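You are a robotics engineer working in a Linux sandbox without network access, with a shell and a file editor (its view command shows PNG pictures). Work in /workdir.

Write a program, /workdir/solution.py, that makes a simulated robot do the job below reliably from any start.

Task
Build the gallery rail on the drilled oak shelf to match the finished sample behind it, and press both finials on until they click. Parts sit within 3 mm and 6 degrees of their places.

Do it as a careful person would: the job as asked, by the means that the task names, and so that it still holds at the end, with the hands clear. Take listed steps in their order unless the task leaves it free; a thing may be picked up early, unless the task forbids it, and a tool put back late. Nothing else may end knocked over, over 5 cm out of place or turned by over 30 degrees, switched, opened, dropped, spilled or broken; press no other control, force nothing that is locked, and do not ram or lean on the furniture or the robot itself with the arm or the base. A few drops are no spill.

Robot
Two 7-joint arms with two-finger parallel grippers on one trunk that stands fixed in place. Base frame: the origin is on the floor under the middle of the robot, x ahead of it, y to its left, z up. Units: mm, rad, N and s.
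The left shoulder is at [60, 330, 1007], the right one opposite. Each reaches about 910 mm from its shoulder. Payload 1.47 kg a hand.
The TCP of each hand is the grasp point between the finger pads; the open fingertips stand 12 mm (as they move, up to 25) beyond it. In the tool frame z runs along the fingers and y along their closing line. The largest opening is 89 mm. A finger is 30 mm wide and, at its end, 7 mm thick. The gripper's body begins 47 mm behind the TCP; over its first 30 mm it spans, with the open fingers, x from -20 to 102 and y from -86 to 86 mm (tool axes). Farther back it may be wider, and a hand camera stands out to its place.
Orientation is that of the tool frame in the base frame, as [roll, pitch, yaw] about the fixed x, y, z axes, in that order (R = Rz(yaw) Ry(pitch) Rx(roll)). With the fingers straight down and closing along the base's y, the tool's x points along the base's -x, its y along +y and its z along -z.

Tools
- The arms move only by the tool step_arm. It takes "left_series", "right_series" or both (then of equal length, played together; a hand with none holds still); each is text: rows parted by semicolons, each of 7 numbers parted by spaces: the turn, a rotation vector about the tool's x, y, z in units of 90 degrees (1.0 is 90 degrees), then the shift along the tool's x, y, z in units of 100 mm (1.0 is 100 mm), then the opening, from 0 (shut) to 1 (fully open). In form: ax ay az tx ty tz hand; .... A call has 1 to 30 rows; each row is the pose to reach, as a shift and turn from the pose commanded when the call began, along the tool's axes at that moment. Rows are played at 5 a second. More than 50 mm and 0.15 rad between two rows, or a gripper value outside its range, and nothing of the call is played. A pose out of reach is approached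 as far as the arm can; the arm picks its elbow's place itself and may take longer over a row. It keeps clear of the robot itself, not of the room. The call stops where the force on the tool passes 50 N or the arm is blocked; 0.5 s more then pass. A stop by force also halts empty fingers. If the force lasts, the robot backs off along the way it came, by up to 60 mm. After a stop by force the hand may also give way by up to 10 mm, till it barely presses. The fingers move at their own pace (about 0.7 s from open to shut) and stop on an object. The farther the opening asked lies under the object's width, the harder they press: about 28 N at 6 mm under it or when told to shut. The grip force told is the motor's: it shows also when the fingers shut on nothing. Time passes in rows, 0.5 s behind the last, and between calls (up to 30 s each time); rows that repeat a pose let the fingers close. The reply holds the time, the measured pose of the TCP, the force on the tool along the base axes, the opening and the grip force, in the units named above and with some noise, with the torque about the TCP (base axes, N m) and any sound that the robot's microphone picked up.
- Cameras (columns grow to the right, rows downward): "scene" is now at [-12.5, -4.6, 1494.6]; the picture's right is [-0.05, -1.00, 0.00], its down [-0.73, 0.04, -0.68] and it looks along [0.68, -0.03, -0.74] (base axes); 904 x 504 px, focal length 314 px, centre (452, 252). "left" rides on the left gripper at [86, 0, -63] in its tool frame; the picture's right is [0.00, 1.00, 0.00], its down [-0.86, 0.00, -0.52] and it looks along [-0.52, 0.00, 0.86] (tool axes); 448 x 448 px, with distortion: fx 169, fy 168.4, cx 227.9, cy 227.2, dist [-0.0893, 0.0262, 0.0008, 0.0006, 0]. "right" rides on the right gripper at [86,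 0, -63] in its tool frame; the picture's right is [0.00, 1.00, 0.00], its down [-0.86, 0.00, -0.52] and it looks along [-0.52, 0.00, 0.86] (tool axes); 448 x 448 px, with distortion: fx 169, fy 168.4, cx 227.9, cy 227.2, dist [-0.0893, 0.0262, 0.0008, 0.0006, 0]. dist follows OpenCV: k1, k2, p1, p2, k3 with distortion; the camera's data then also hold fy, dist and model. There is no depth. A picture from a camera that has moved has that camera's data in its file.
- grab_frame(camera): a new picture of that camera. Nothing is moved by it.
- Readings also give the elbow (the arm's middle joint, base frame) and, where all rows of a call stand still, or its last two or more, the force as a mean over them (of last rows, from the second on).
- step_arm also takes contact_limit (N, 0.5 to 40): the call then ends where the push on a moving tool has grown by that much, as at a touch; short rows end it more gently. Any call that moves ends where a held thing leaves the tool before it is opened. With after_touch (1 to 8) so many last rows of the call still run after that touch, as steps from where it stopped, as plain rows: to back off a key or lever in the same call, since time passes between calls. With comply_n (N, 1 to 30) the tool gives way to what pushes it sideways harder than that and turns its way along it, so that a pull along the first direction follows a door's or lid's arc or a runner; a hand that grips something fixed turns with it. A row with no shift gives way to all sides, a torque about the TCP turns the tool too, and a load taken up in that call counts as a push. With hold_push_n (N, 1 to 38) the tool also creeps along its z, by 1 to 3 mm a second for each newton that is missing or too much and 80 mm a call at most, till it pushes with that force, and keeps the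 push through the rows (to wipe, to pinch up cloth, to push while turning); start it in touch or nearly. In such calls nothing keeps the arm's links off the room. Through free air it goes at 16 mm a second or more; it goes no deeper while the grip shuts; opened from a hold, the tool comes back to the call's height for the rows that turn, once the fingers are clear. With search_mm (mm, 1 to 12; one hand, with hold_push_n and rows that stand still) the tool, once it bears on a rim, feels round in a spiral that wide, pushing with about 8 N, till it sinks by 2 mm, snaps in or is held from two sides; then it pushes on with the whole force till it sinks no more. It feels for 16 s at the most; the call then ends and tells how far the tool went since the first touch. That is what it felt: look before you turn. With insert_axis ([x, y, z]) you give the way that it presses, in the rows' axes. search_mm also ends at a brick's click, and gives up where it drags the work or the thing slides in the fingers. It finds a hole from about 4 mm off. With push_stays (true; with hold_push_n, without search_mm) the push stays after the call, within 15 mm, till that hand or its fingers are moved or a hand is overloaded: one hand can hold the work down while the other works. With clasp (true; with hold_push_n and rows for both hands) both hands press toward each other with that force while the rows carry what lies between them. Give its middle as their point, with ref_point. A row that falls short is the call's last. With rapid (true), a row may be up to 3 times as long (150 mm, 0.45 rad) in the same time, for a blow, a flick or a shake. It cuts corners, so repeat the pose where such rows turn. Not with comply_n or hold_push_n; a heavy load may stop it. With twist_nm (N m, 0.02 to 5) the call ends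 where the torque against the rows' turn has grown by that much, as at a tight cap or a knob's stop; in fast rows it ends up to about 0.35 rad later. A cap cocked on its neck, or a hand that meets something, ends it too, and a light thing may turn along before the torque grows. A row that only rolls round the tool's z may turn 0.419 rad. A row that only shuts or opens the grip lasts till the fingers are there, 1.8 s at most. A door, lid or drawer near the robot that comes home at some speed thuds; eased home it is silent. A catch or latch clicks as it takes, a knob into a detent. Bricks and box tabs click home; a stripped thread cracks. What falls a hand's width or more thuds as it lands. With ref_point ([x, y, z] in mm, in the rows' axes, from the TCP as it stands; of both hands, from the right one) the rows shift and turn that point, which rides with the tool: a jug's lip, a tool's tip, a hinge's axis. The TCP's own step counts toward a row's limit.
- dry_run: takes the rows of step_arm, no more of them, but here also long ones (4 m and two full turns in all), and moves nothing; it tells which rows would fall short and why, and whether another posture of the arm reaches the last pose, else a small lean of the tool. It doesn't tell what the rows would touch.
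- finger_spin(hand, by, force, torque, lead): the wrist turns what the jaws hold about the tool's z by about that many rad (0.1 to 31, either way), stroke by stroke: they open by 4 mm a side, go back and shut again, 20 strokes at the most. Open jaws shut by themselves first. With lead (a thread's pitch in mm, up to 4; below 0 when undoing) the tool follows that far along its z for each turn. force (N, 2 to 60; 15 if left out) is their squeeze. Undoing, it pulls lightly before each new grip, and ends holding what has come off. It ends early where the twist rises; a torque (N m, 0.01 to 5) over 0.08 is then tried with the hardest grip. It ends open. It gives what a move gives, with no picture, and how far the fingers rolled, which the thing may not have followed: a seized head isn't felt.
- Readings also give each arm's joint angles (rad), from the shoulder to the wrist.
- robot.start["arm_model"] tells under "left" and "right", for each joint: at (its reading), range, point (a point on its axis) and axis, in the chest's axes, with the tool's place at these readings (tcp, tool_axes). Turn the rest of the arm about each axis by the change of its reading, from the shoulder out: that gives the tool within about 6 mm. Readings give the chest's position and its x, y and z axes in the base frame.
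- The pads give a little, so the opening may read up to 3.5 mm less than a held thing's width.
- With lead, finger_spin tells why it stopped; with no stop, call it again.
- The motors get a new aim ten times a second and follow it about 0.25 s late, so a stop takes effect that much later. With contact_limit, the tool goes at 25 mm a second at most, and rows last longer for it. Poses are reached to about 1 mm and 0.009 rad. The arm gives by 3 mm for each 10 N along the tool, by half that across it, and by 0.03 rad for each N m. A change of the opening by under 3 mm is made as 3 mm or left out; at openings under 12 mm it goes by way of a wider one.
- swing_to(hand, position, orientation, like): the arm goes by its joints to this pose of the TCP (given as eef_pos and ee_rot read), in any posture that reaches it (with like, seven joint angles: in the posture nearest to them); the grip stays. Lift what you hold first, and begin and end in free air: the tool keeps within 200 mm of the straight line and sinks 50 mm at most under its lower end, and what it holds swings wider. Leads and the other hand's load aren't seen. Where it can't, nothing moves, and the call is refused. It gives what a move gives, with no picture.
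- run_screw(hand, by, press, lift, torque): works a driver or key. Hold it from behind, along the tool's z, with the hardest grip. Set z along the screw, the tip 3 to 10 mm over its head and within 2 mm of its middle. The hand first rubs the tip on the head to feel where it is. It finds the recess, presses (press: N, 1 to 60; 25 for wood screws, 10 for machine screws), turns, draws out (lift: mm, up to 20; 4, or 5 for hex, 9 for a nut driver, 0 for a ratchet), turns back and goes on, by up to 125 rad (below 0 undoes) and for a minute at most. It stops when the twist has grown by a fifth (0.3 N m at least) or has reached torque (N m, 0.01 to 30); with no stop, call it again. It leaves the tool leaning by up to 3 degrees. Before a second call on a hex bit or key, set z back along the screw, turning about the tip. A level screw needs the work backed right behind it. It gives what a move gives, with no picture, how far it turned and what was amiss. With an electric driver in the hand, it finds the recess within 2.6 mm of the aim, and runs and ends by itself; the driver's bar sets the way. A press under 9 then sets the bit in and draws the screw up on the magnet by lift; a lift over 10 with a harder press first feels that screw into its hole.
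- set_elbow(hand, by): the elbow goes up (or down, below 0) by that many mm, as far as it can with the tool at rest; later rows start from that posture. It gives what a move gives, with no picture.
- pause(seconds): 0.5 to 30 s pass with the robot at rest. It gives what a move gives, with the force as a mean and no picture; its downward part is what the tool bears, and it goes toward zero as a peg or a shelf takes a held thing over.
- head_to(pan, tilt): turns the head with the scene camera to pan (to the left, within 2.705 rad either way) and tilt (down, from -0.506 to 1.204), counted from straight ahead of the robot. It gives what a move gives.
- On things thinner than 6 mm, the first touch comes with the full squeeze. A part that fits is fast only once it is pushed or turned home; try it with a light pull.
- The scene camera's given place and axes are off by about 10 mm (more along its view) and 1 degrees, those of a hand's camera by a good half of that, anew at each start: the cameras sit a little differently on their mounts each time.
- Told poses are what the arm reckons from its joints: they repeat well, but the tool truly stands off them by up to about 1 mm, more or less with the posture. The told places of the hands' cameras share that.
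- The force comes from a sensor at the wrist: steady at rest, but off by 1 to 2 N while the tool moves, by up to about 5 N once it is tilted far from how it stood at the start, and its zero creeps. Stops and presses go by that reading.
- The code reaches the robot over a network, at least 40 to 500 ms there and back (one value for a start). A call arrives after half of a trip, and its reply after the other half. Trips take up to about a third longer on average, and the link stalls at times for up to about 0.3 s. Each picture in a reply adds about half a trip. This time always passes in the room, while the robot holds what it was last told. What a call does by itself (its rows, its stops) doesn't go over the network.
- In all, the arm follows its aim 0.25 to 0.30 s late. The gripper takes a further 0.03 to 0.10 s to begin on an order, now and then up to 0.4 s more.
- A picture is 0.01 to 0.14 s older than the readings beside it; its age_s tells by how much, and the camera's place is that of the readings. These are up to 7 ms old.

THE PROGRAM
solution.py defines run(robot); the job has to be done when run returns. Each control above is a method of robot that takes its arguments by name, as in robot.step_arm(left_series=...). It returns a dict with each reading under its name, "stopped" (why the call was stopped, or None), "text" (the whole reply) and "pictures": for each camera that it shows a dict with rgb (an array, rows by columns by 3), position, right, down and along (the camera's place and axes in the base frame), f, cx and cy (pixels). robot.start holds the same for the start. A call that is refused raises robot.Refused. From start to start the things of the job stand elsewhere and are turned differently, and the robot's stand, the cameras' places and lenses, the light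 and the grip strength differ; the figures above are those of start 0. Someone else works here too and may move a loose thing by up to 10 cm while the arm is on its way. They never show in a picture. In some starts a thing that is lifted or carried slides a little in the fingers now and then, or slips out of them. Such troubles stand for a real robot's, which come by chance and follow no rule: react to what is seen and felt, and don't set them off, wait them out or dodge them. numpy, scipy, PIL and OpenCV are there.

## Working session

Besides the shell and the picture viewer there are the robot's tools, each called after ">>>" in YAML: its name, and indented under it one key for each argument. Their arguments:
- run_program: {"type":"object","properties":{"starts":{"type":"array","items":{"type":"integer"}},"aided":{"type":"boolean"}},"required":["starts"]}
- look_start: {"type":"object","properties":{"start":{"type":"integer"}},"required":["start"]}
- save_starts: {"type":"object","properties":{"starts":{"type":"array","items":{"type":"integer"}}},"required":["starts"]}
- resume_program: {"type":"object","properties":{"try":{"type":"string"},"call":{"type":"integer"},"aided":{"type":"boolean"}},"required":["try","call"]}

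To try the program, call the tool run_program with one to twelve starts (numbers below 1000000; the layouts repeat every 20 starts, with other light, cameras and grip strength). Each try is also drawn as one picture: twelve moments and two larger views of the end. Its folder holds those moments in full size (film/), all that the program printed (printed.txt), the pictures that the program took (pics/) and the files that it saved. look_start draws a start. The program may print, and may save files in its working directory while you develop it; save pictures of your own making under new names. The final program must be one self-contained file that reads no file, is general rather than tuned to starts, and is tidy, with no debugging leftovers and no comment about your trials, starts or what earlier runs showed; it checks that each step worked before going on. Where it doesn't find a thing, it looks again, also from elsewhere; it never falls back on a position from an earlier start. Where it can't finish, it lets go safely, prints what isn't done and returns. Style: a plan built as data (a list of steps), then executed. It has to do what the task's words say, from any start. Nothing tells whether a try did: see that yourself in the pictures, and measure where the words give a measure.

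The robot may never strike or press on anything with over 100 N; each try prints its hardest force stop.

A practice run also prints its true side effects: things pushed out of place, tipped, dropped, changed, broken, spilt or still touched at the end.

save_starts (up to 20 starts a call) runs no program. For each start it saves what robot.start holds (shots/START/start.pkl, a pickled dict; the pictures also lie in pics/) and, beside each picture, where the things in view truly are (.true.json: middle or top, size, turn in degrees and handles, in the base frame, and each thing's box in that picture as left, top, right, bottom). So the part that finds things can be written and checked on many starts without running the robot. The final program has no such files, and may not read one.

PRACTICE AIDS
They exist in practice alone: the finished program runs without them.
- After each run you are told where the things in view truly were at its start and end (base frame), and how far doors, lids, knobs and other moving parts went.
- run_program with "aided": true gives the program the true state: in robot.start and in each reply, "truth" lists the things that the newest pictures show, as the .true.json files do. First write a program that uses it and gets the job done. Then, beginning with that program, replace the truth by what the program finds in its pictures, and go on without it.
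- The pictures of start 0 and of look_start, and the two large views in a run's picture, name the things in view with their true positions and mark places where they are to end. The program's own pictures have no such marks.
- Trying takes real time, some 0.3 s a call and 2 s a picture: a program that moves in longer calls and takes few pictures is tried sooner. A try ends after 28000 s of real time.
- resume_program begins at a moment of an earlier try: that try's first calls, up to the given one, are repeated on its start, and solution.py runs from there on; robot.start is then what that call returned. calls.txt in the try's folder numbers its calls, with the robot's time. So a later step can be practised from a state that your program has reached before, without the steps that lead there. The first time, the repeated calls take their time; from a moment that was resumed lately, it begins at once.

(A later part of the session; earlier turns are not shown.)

View /workdir/runs/029_start120/film.png

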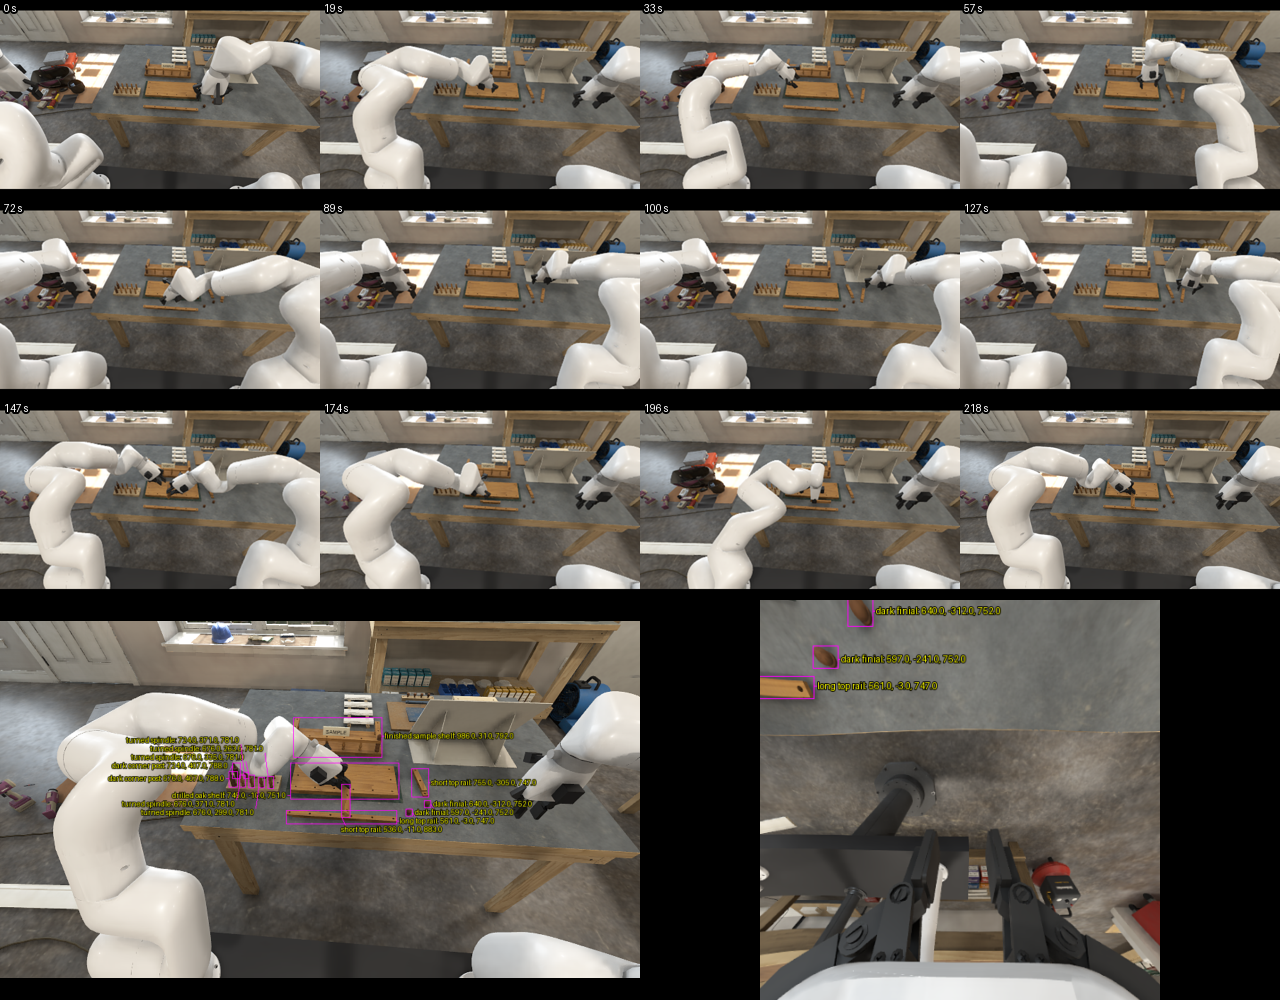

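```bash
cd /workdir; wc -l dev/src/*; cat dev/src/10_base* dev/src/20_parts* dev/src/30_arm*
```

```text
   76 dev/src/10_base.py
  207 dev/src/20_parts.py
  219 dev/src/30_arm.py
  181 dev/src/40_vision.py
  149 dev/src/45_search.py
  108 dev/src/50_grips.py
  269 dev/src/60_bench.py
  144 dev/src/70_plan.py
  281 dev/src/80_work.py
  199 dev/src/90_run.py
 1833 total
"""Builds the gallery rail on the drilled shelf and presses both finials home.

Lengths are in mm, angles in degrees and forces in N. A pose is a 4 x 4 matrix.
"""
import itertools
from collections import namedtuple
from contextlib import suppress

import cv2
import numpy as np
from scipy import ndimage
from scipy.optimize import least_squares
from scipy.spatial.transform import Rotation

inv, norm = np.linalg.inv, np.linalg.norm


class Trouble(Exception):
    """A step did not work out."""


# ---------------------------------------------------------------- poses

def frame(position=(0, 0, 0), yaw=0.0, lean=0.0, roll=0.0):
    pose = np.eye(4)
    pose[:3, :3] = Rotation.from_euler("ZXY", [yaw, roll, -lean], degrees=True).as_matrix()
    pose[:3, 3] = position
    return pose


def tool(position=(0, 0, 0), yaw=0.0, lean=0.0, roll=0.0):
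    """Fingers down, camera on the side of yaw; lean tips the fingers that way."""
    return frame(position, yaw, lean, roll) @ np.diag([1.0, -1.0, -1.0, 1.0])


def tool_angles(pose):
    yaw, roll, pitch = Rotation.from_matrix(pose[:3, :3] * [1, -1, -1]).as_euler("ZXY", degrees=True)
    return np.array([yaw, -pitch, roll])


def nudge(step):
    """The pose of a shift and a rotation vector."""
    pose = frame(step[:3])
    pose[:3, :3] = Rotation.from_rotvec(step[3:], degrees=True).as_matrix()
    return pose


def steps_of(pose):
    return np.r_[pose[:3, 3], Rotation.from_matrix(pose[:3, :3]).as_rotvec(degrees=True)]


def raised(pose, height):
    return frame((0, 0, height)) @ pose


def place(pose, points):
    """Points carried by one pose or by a stack of poses."""
    return points @ np.swapaxes(pose[..., :3, :3], -1, -2) + pose[..., None, :3, 3]


def heading(vector):
    return np.degrees(np.arctan2(vector[1], vector[0]))


def wrap(angle):
    return (angle + 180) % 360 - 180


def unit(vectors):
    return vectors / (norm(vectors, axis=-1, keepdims=True) + 1e-9)


def dot(a, b):
    return np.sum(a * b, axis=-1, keepdims=True)


# ---------------------------------------------------------------- the parts

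RING = np.stack([np.cos(np.arange(24) * np.pi / 12), np.sin(np.arange(24) * np.pi / 12)], axis=1)
UP = np.array([0.0, 0.0, 1.0])


def corners(box):
    return np.array(list(itertools.product(*np.transpose(box))), float)


def lattice(box, spacing):
    lines = [np.linspace(low, high, int((high - low) / spacing) + 2) for low, high in np.transpose(box)]
    return np.array(list(itertools.product(*lines)))


def along_loop(loop, spacing):
    """Evenly spaced points along a closed line, and its direction at each."""
    sides = np.roll(loop, -1, axis=0) - loop
    ends = np.cumsum(norm(sides, axis=1))
    stations = np.arange(spacing / 2, ends[-1], spacing)
    side = np.searchsorted(ends, stations)
    tangents = unit(sides[side])
    return loop[side] + sides[side] - (ends[side] - stations)[:, None] * tangents, tangents


def crosses(eye, points, boxes, margin=0.0, reach=np.inf):
    """Which lines of sight from the eye through the points meet a box; reach 1 ends them at the points."""
    grown = boxes + [[-margin], [margin]]
    times = (grown[:, :, None] - eye) / (points - eye + 1e-9)
    enter, leave = times.min(axis=1).max(axis=-1), times.max(axis=1).min(axis=-1)
    return ((enter < leave) & (leave > 0) & (enter < reach)).any(axis=0)


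def box_distance(points, boxes):
    """How far points lie outside the nearest of some boxes."""
    nearest = np.inf
    for low, high in boxes:
        nearest = np.minimum(nearest, np.maximum(low - points, points - high).max(axis=-1))
    return nearest


class Turned:
    """A part from the lathe, as convex pieces of (height, radius); height 0 is the face that it stands on.

    Its beds are the ways it can rest on a flat top, as poses over the origin with its length along x.
    """
    round = True

    def __init__(self, name, width, pieces, dark=False):
        self.name, self.width, self.dark = name, width, dark
        self.pieces = [np.array([(*(r * spoke), h) for h, r in piece for spoke in RING]) for piece in pieces]
        self.boxes = np.array([[piece.min(axis=0), piece.max(axis=0)] for piece in self.pieces])
        self.corners = np.vstack([piece[::6] for piece in self.pieces])
        self.foot, self.top = self.corners[:, 2].min(), self.corners[:, 2].max()
        self.radius = self.corners[:, 0].max()
        self.skin = np.vstack([piece[::3] for piece in self.pieces]
                              + [lattice([(0, 0, self.foot), (0, 0, self.top)], 5)])
        lying = frame((0, 0, self.radius), 0, -90) @ frame((0, 0, -(self.foot + self.top) / 2))
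        self.beds = [lying] if self.foot < 0 else [frame(), lying]

    def outline(self, eye, up):
        """Points of the outline seen from the eye, the outline's direction there, and which are hole rims."""
        ahead = unit([0, 0, self.top / 2] - eye)
        right = unit(np.cross(ahead, [0.3, 0.5, 0.1]))
        axes = np.stack([right, np.cross(right, ahead)], axis=1)

        def flat(points):
            return np.float32(100 * (points - eye) @ axes / dot(points - eye, ahead))

        loops = [piece[cv2.convexHull(flat(piece), returnPoints=False)[:, 0]] for piece in self.pieces]
        points, tangents = [], []
        for loop in loops:
            own, directions = along_loop(loop, 1.2)
            others = [flat(other) for other in loops if other is not loop]
            beside = flat(own + 0.5 * unit(np.cross(directions, eye - own)))
            free = [all(cv2.pointPolygonTest(other, tuple(spot.tolist()), False) < 0 for other in others)
                    for spot in beside]
            points.append(own[free])
            tangents.append(directions[free])
        points = np.vstack(points)
        return points, np.vstack(tangents), np.zeros(len(points), bool)


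class Plank:
    """A flat part, as boxes with holes through them; its beds are flat, on either side and upside down."""
    round = dark = False

    def __init__(self, name, boxes, holes, bore=3.3):
        self.name, self.boxes, self.holes = name, np.array(boxes, float), np.array(holes, float)
        self.corners = np.vstack([corners(box) for box in self.boxes])
        self.foot, self.top = self.corners[:, 2].min(), self.corners[:, 2].max()
        self.width = np.ptp(self.corners[:, 1])
        centred = frame((0, 0, -(self.foot + self.top) / 2))
        turned = [frame(roll=roll) @ centred for roll in (0, 90, -90, 180)]
        self.beds = [raised(pose, -place(pose, self.corners)[:, 2].min()) for pose in turned]
        self.faces = [self.upper_edges(bed, bore) for bed in self.beds]
        self.skin = np.vstack([points[~in_hole] for points, _, in_hole in self.faces[::3]])

    def upper_edges(self, bed, bore):
        boxes = np.sort(place(bed, self.boxes), axis=1)
        rims = [along_loop(corners(box)[[1, 5, 7, 3]], 4.0) for box in boxes]
        count = sum(len(points) for points, _ in rims)
        for x, y, _ in place(bed, self.holes) if abs(bed[2, 2]) > 0.5 else ():
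            top = max(high[2] for low, high in boxes if low[0] < x < high[0])
            rims.append(along_loop((x, y, top) + np.c_[bore * RING[::-1], np.zeros(24)], 1.0))
        points, tangents = (np.vstack(part) for part in zip(*rims))
        return place(inv(bed), points), tangents @ bed[:3, :3], np.arange(len(points)) >= count

    def outline(self, eye, up):
        """As for a turned part, but only the upper edges, which stay sharp in any light."""
        index = np.argmax([bed[2, :3] @ up for bed in self.beds])
        points, tangents, in_hole = self.faces[index]
        beside = points + 0.6 * np.cross(tangents, self.beds[index][2, :3])
        keep = ~np.where(in_hole, crosses(eye, points, self.boxes, -0.2, 1.0), crosses(eye, beside, self.boxes))
        return points[keep], tangents[keep], in_hole[keep]


PEG_BODY, RAIL_HEIGHT, SHELF_HEIGHT, RACK_HEIGHT, PITCH = 46.0, 14.0, 21.0, 18.0, 72.0
TENON = [(-10, 2.3), (-9, 3.1), (0, 3.1)]
SPINDLE_HALF = [TENON, [(0, 6.5), (7, 6.5)], [(7, 5.5), (10, 5.5), (11, 4.6)]]
SPINDLE = Turned("spindle", 13.0, SPINDLE_HALF + [[(PEG_BODY - h, r) for h, r in piece] for piece in SPINDLE_HALF]
                 + [[(11, 4.6), (15, 5.8), (20, 7.25), (23, 7.5), (26, 7.25), (31, 5.8), (35, 4.6)]])
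POST = Turned("post", 20.0, [TENON, [(0, 10), (23, 10), (PEG_BODY, 10)],
                             [(PEG_BODY, 3.1), (58, 3.1), (69, 3.1), (70, 2.3)]], dark=True)
FINIAL = Turned("finial", 19.0, [[(0, 9), (3.5, 9), (5.5, 7.5)],
                                 [(5, 7.2), (9, 8.9), (13, 9.3), (17, 8.5), (21, 5.9), (23.5, 2.3)]], dark=True)
SHORT_RAIL = Plank("short rail", [[(-72, -10, 0), (-51.6, 10, 7)], [(-51.6, -10, 0), (72, 10, 14)]],
                   [(x, 0, 0) for x in (-62, 0, 60)], 3.6)
LONG_RAIL = Plank("long rail", [[(-190, -10, 7), (-169.6, 10, 14)], [(-169.6, -10, 0), (169.6, 10, 14)],
                                [(169.6, -10, 7), (190, 10, 14)]],
                  [(x, 0, 0) for x in (-180, -108, -36, 36, 108, 180)], 3.6)
SHELF = Plank("shelf", [[(-80, -200, -19), (80, 200, 0)]],
              [(-62, y, 0) for y in (-180, -108, -36, 36, 108, 180)]
              + [(x, y, 0) for x in (0, 60) for y in (-180, 180)])
RACK_HOLES = [(x, y, 0) for x in (-24, 24) for y in (-72, -36, 0, 36, 72)]
RACK = Plank("rack", [[(-42, -100, -RACK_HEIGHT), (42, 100, 0)]], RACK_HOLES + [(0, -92, 0), (0, 92, 0)])
PARTS = {LONG_RAIL: 1, SHORT_RAIL: 2, POST: 2, SPINDLE: 8, FINIAL: 2}
PEGS = (POST, SPINDLE)


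class Thing:
    """A part and where it is: local is its pose on the thing or in the hand that carries it, if any.

    A rough thing was not measured well enough for anything but to be laid on the bare table.
    """

    def __init__(self, kind, local, carrier=None, rough=False):
        self.kind, self.local, self.carrier, self.rough = kind, local, carrier, rough

    @property
    def pose(self):
        return self.carrier.pose @ self.local if self.carrier else self.local

    def put(self, pose, carrier):
        self.local, self.carrier = inv(carrier.pose) @ pose if carrier else pose, carrier

    @property
    def corners(self):
        return place(self.pose, self.kind.corners)

    @property
    def middle(self):
        return place(self.pose, np.array([[0, 0, (self.kind.foot + self.kind.top) / 2]]))[0]

    @property
    def bed(self):
        return max(self.kind.beds, key=lambda bed: bed[2, :3] @ self.pose[2, :3])

    @property
    def upright(self):
        return self.pose[2, 2] > 0.8

    @property
    def overturned(self):
        return not (self.kind.round or self.upright)

    @property
    def pegged(self):
        return self.kind in PEGS and isinstance(self.carrier, Thing)


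def same_place(thing, other):
    return norm(thing.middle - other.middle) < 12


def distance(thing, other):
    """About how far the surface of a thing lies outside another."""
    return box_distance(place(inv(other.pose) @ thing.pose, thing.kind.skin), other.kind.boxes).min()


def fingertip(gap):
    """How far the fingertips stand beyond the TCP."""
    return np.sqrt(55 ** 2 - (gap / 2 - 9) ** 2) - 29.9


def hand_boxes(gap):
    """The fingers, then the rest of the hand, as boxes in the tool frame."""
    half, tip = gap / 2, fingertip(gap)
    finger = np.array([[(-15, half, tip - 12), (15, half + 7, tip)], [(-15, half, tip - 42), (15, half + 15, tip - 12)],
                       [(-15, half + 2, tip - 55), (15, half + 30, tip - 42)],
                       [(-15, half + 2, -50), (15, np.clip(half + 47, 60, 87), tip - 55)]])
    other = np.sort(finger * [1, -1, 1], axis=1)
    body = [[(-28, -56, -100), (34, 56, -47)], [(-45, -58, -290), (45, 58, -100)],
            [(-61, -22, -130), (-28, 22, -84)], [(74, -17, -106), (117, 17, -68)]]
    return np.vstack([finger, other, body])


# ---------------------------------------------------------------- the arms

FULL_GAP = 88.7
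UPPER_ARM, FOREARM, ELBOW_KINK = 297.7, 351.2, np.radians(12.75)
WRIST_ALONG, WRIST_ACROSS = 247.0, 76.0
AT_EASE = [-0.3, -0.3, 0.0, 2.3, 0.0, 1.1, -0.3]
TILTS = np.arange(-40, 41, 5)
SLIDE = 18.0
DRIFT = 0.27  # a hand that pushes down gives way outward by this share


class Arm:
    """One arm, with the pose that it was last told (aim) and the one that it reports (pose)."""

    def __init__(self, robot, side):
        self.robot, self.side = robot, side
        self.sign = 1 if side == "left" else -1
        self.shoulder = np.add(robot.start["chest position"], robot.start["arm_model"][side]["point"][0])
        self.offset = np.zeros(3)
        self.read(robot.start)
        self.aim, self.gap, self.parked = self.pose, FULL_GAP, False
        self.load, self.held_width, self.slid, self.taken_at = None, 0.0, False, None
        self.zero = self.force
        picture = robot.start["pictures"][side]
        camera = frame(picture["position"])
        axes = np.transpose([picture["right"], picture["down"], picture["along"]])
        camera[:3, :3] = Rotation.from_matrix(axes).as_matrix()
        self.mount = inv(self.pose) @ camera

    def read(self, reply):
        self.reply = reply
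        self.pose = frame(reply[self.side + "_eef_pos"] + self.offset)
        self.pose[:3, :3] = Rotation.from_euler("xyz", reply[self.side + "_ee_rot"]).as_matrix()
        self.opening = reply[self.side + "_opening"]
        self.force = np.array(reply[self.side + "_ft_force"])

    def call(self, control, **arguments):
        try:
            self.read(control(**arguments))
        except self.robot.Refused as refusal:
            raise Trouble(f"the {self.side} arm refused a move: {refusal}") from None

    @property
    def holding(self):
        return self.load is not None and self.opening > 4

    def take(self, thing):
        thing.put(thing.pose, self)
        self.load, self.held_width, self.slid, self.taken_at = thing, self.opening, False, self.pose

    def mind_load(self):
        """Fingers that have shut further have lost their load, or caught it by a thinner end."""
        if not self.holding:
            self.aim = self.pose
            raise Trouble(f"the {self.load.kind.name} slipped out of the fingers")
        if self.opening < self.held_width - 2.5:
            note("SLID", self.held_width, self.opening, self.force)  #D
            self.held_width, self.slid = self.opening, True
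            self.load.put(raised(self.load.pose, -SLIDE), self)

    @property
    def inward(self):
        return unit((self.shoulder - self.pose[:3, 3]) * [1, 1, 0])

    def bearing(self, point):
        return heading(point - self.shoulder)

    def posture(self, poses):
        """Spare reach, bend of the wrist and turn of the last joint at a stack of poses, elbow up."""
        along = poses[..., :3, 2]
        flange = poses[..., :3, 3] - WRIST_ALONG * along - self.shoulder
        outward = across = unit(flange - dot(flange, along) * along)
        for _ in range(3):
            wrist = flange - WRIST_ACROSS * across
            length, line = norm(wrist, axis=-1, keepdims=True), unit(wrist)
            cosine = (length ** 2 + FOREARM ** 2 - UPPER_ARM ** 2) / (2 * length * FOREARM)
            droop = np.arccos(np.clip(cosine, -1, 1)) + ELBOW_KINK
            forearm = np.cos(droop) * line + np.sin(droop) * unit(line * line[..., 2:] - UP)
            sideways = forearm - dot(forearm, along) * along
            across = unit(sideways)
        bend = np.degrees(np.arctan2(norm(sideways, axis=-1), dot(forearm, along)[..., 0]))
        bend = np.where(dot(across, outward)[..., 0] > 0, bend, -bend)
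        turn = np.degrees(np.arctan2(dot(across, poses[..., :3, 1]), dot(across, poses[..., :3, 0])))
        return UPPER_ARM + FOREARM - length[..., 0], bend, turn[..., 0]

    def strain(self, poses):
        """0 where the arm is at ease; 1 and more where it cannot be relied on."""
        spare, bend, turn = self.posture(poses)
        return (np.maximum(0, (25 - spare) / 20) ** 2 + np.maximum(0, (28 - bend) / 14) ** 2
                + np.maximum(0, (abs(turn) - 140) / 28) ** 2)

    def follow(self, poses, gap=None, stride=45.0, rest=0, **options):
        """Moves through the poses in straight lines; tells whether the last one was reached unstopped."""
        self.gap, self.parked = self.gap if gap is None else min(gap, FULL_GAP), False
        rows, last = [], self.aim
        for pose in poses:
            step = steps_of(inv(last) @ pose)
            count = int(np.ceil(max(norm(step[:3]) / stride, norm(step[3:]) / 7.5, 0.1)))
            rows += [last @ nudge(step * (i + 1) / count) for i in range(count)]
            last = pose
        rows += [last] * rest
        for first in range(0, len(rows), 30):
            batch = rows[first:first + 30]
            numbers = [np.r_[step[3:] / 90, step[:3] / 100, self.gap / FULL_GAP]
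                       for step in (steps_of(inv(self.aim) @ row) for row in batch)]
            series = "; ".join(" ".join(f"{value:.5f}" for value in row) for row in numbers)
            self.call(self.robot.step_arm, **{self.side + "_series": series}, **options)
            self.aim, line = batch[-1].copy(), unit(batch[-1][:3, 3] - self.aim[:3, 3])
            if self.load:
                self.mind_load()
            if self.reply["stopped"]:
                self.aim[:3, 3] += line * (line @ (self.pose - self.aim)[:3, 3])
            miss = steps_of(inv(self.aim) @ self.pose)
            astray = (norm(miss[:3]) > 6 or norm(miss[3:]) > 2) and (norm(self.force) < 7 or self.reply["stopped"])
            if astray:
                self.aim = self.pose
            if astray or self.reply["stopped"]:
                return False
        return True

    def rise(self, height, **options):
        return self.follow([raised(self.aim, height)], **options)

    def grip(self, gap):
        self.follow([self.aim], gap, rest=3)

    def tare(self):
        self.follow([self.aim], rest=2)
        self.zero = self.force

    def touch(self, depth):
        """Goes down gently by up to depth; tells whether it came to bear on something."""
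        bottom = self.pose[2, 3] - depth
        for _ in range(5):
            if (self.force - self.zero)[2] < 1.5:
                if self.rise(bottom - self.aim[2, 3], stride=1, contact_limit=2):
                    return False
                self.rise(-2, rest=2)
            push = self.force - self.zero
            note("   touch", self.pose[2, 3] - bottom - depth, push, self.reply[self.side + "_wrist_torque"])  #D
            if push[2] > 6:
                self.rise(push[2] / 2, rest=2)
            elif push[2] >= 1.5:
                return True
        return False

    def shortfall(self, poses, relief, gap=None):
        """How far each of a stack of poses has to rise for hand and load to clear a chart of heights."""
        boxes = np.vstack([hand_boxes(self.gap), hand_boxes(self.gap if gap is None else gap)[:8]])
        points = [lattice(box, 28) for box in boxes]
        if self.load:
            points.append(place(self.load.local, self.load.kind.skin))
        points = place(poses, np.vstack(points))
        return (look_up(np.broadcast_to(relief, CHART_SHAPE), points) - points[..., 2]).max(axis=-1)

    def travel(self, goal, relief, gap=None):
        """Goes to a pose with hand and load kept above a height, or a chart of heights, on the way."""
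        ends = []
        for pose in (self.aim, goal):
            angles, unwound = tool_angles(pose), self.bearing(pose[:3, 3]) + self.posture(pose)[2]
            ends.append(np.r_[pose[:3, 3], unwound + wrap(angles[0] - unwound), angles[1:]])
        change, stride = ends[1] - ends[0], 24 if self.load else 44
        count = int(np.ceil(max(norm(change[:3]) / stride, norm(change[3:]) / 7.3, 1)))
        way = []
        for i in range(count + 1):
            position, (yaw, lean, roll) = np.split(ends[0] + change * i / count, 2)
            bearing, tilts = self.bearing(position), TILTS * (0 < i < count)
            choices = np.array([frame(position, bearing, tilt) for tilt in tilts]) @ tool(0, yaw - bearing, lean, roll)
            lift = np.maximum(0, self.shortfall(choices, relief, gap))
            choices[:, 2, 3] += lift
            way.append(choices[np.argmin(self.strain(choices) + (tilts / 35) ** 2 + lift / 300)])
        way, rows = np.array(way), np.arange(count + 1)
        way[:, 2, 3] = (way[:, 2, 3] - stride * np.maximum(0, abs(rows - rows[:, None]) - 1)).max(axis=1)
        if not self.follow([way[0], *way, way[-1], goal], gap, rest=1):
            raise Trouble(f"the {self.side} arm did not get where it was sent")
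        self.aim = self.aim @ nudge(0.4 * steps_of(inv(self.aim) @ self.pose))

    def park(self, floor):
        """Draws the hand back to its own side and puts the joints at ease."""
        if self.parked:
            return
        self.rise(max(0, floor + 80 - self.pose[2, 3]))
        position = self.shoulder + [370, 120 * self.sign, -20]
        self.call(self.robot.swing_to, hand=self.side, position=position.tolist(), orientation=[np.pi, 0, 0],
                  like=AT_EASE)
        self.aim, self.parked = self.pose, True

    def settle(self, goal, point, within=0.4, yaw_within=1.0):
        """Comes down to a pose, and again until a point of the tool frame is over its place.

        The arm lands on a coarse grid that shifts with each move, so only the axes that are off are moved.
        """
        self.follow([goal])
        for _ in range(10):
            miss = (place(self.pose, point[None]) - place(goal, point[None]))[0] * [1, 1, 0]
            turn = steps_of(self.pose @ inv(goal))[5]
            off, askew = abs(miss) > within, abs(turn) > yaw_within
            if not (off.any() or askew):
                return
            again = self.aim.copy()
            again[:3, :3] = frame(yaw=-0.7 * turn * askew)[:3, :3] @ again[:3, :3]
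            again[:3, 3] -= 0.7 * miss * off
            away = again.copy()
            away[:3, :3] = frame(yaw=1.3 * np.sign(turn) * askew)[:3, :3] @ away[:3, :3]
            away[:3, 3] += 2.6 * np.sign(miss) * off + [0, 0, 2]
            self.follow([away, again])

    def eye(self, position, yaw, lean):
        """The pose that puts the camera at a place, drawn in toward the shoulder as far as need be."""
        pose = tool(position, yaw, lean)
        pose[:3, 3] -= pose[:3, :3] @ self.mount[:3, 3]
        while self.posture(pose)[0] < 15:
            pose[:2, 3] -= 5 * unit(pose[:2, 3] - self.shoulder[:2])
        return pose

    def look(self):
        return View(self, self.robot.grab_frame(camera=self.side)["pictures"][self.side])
```

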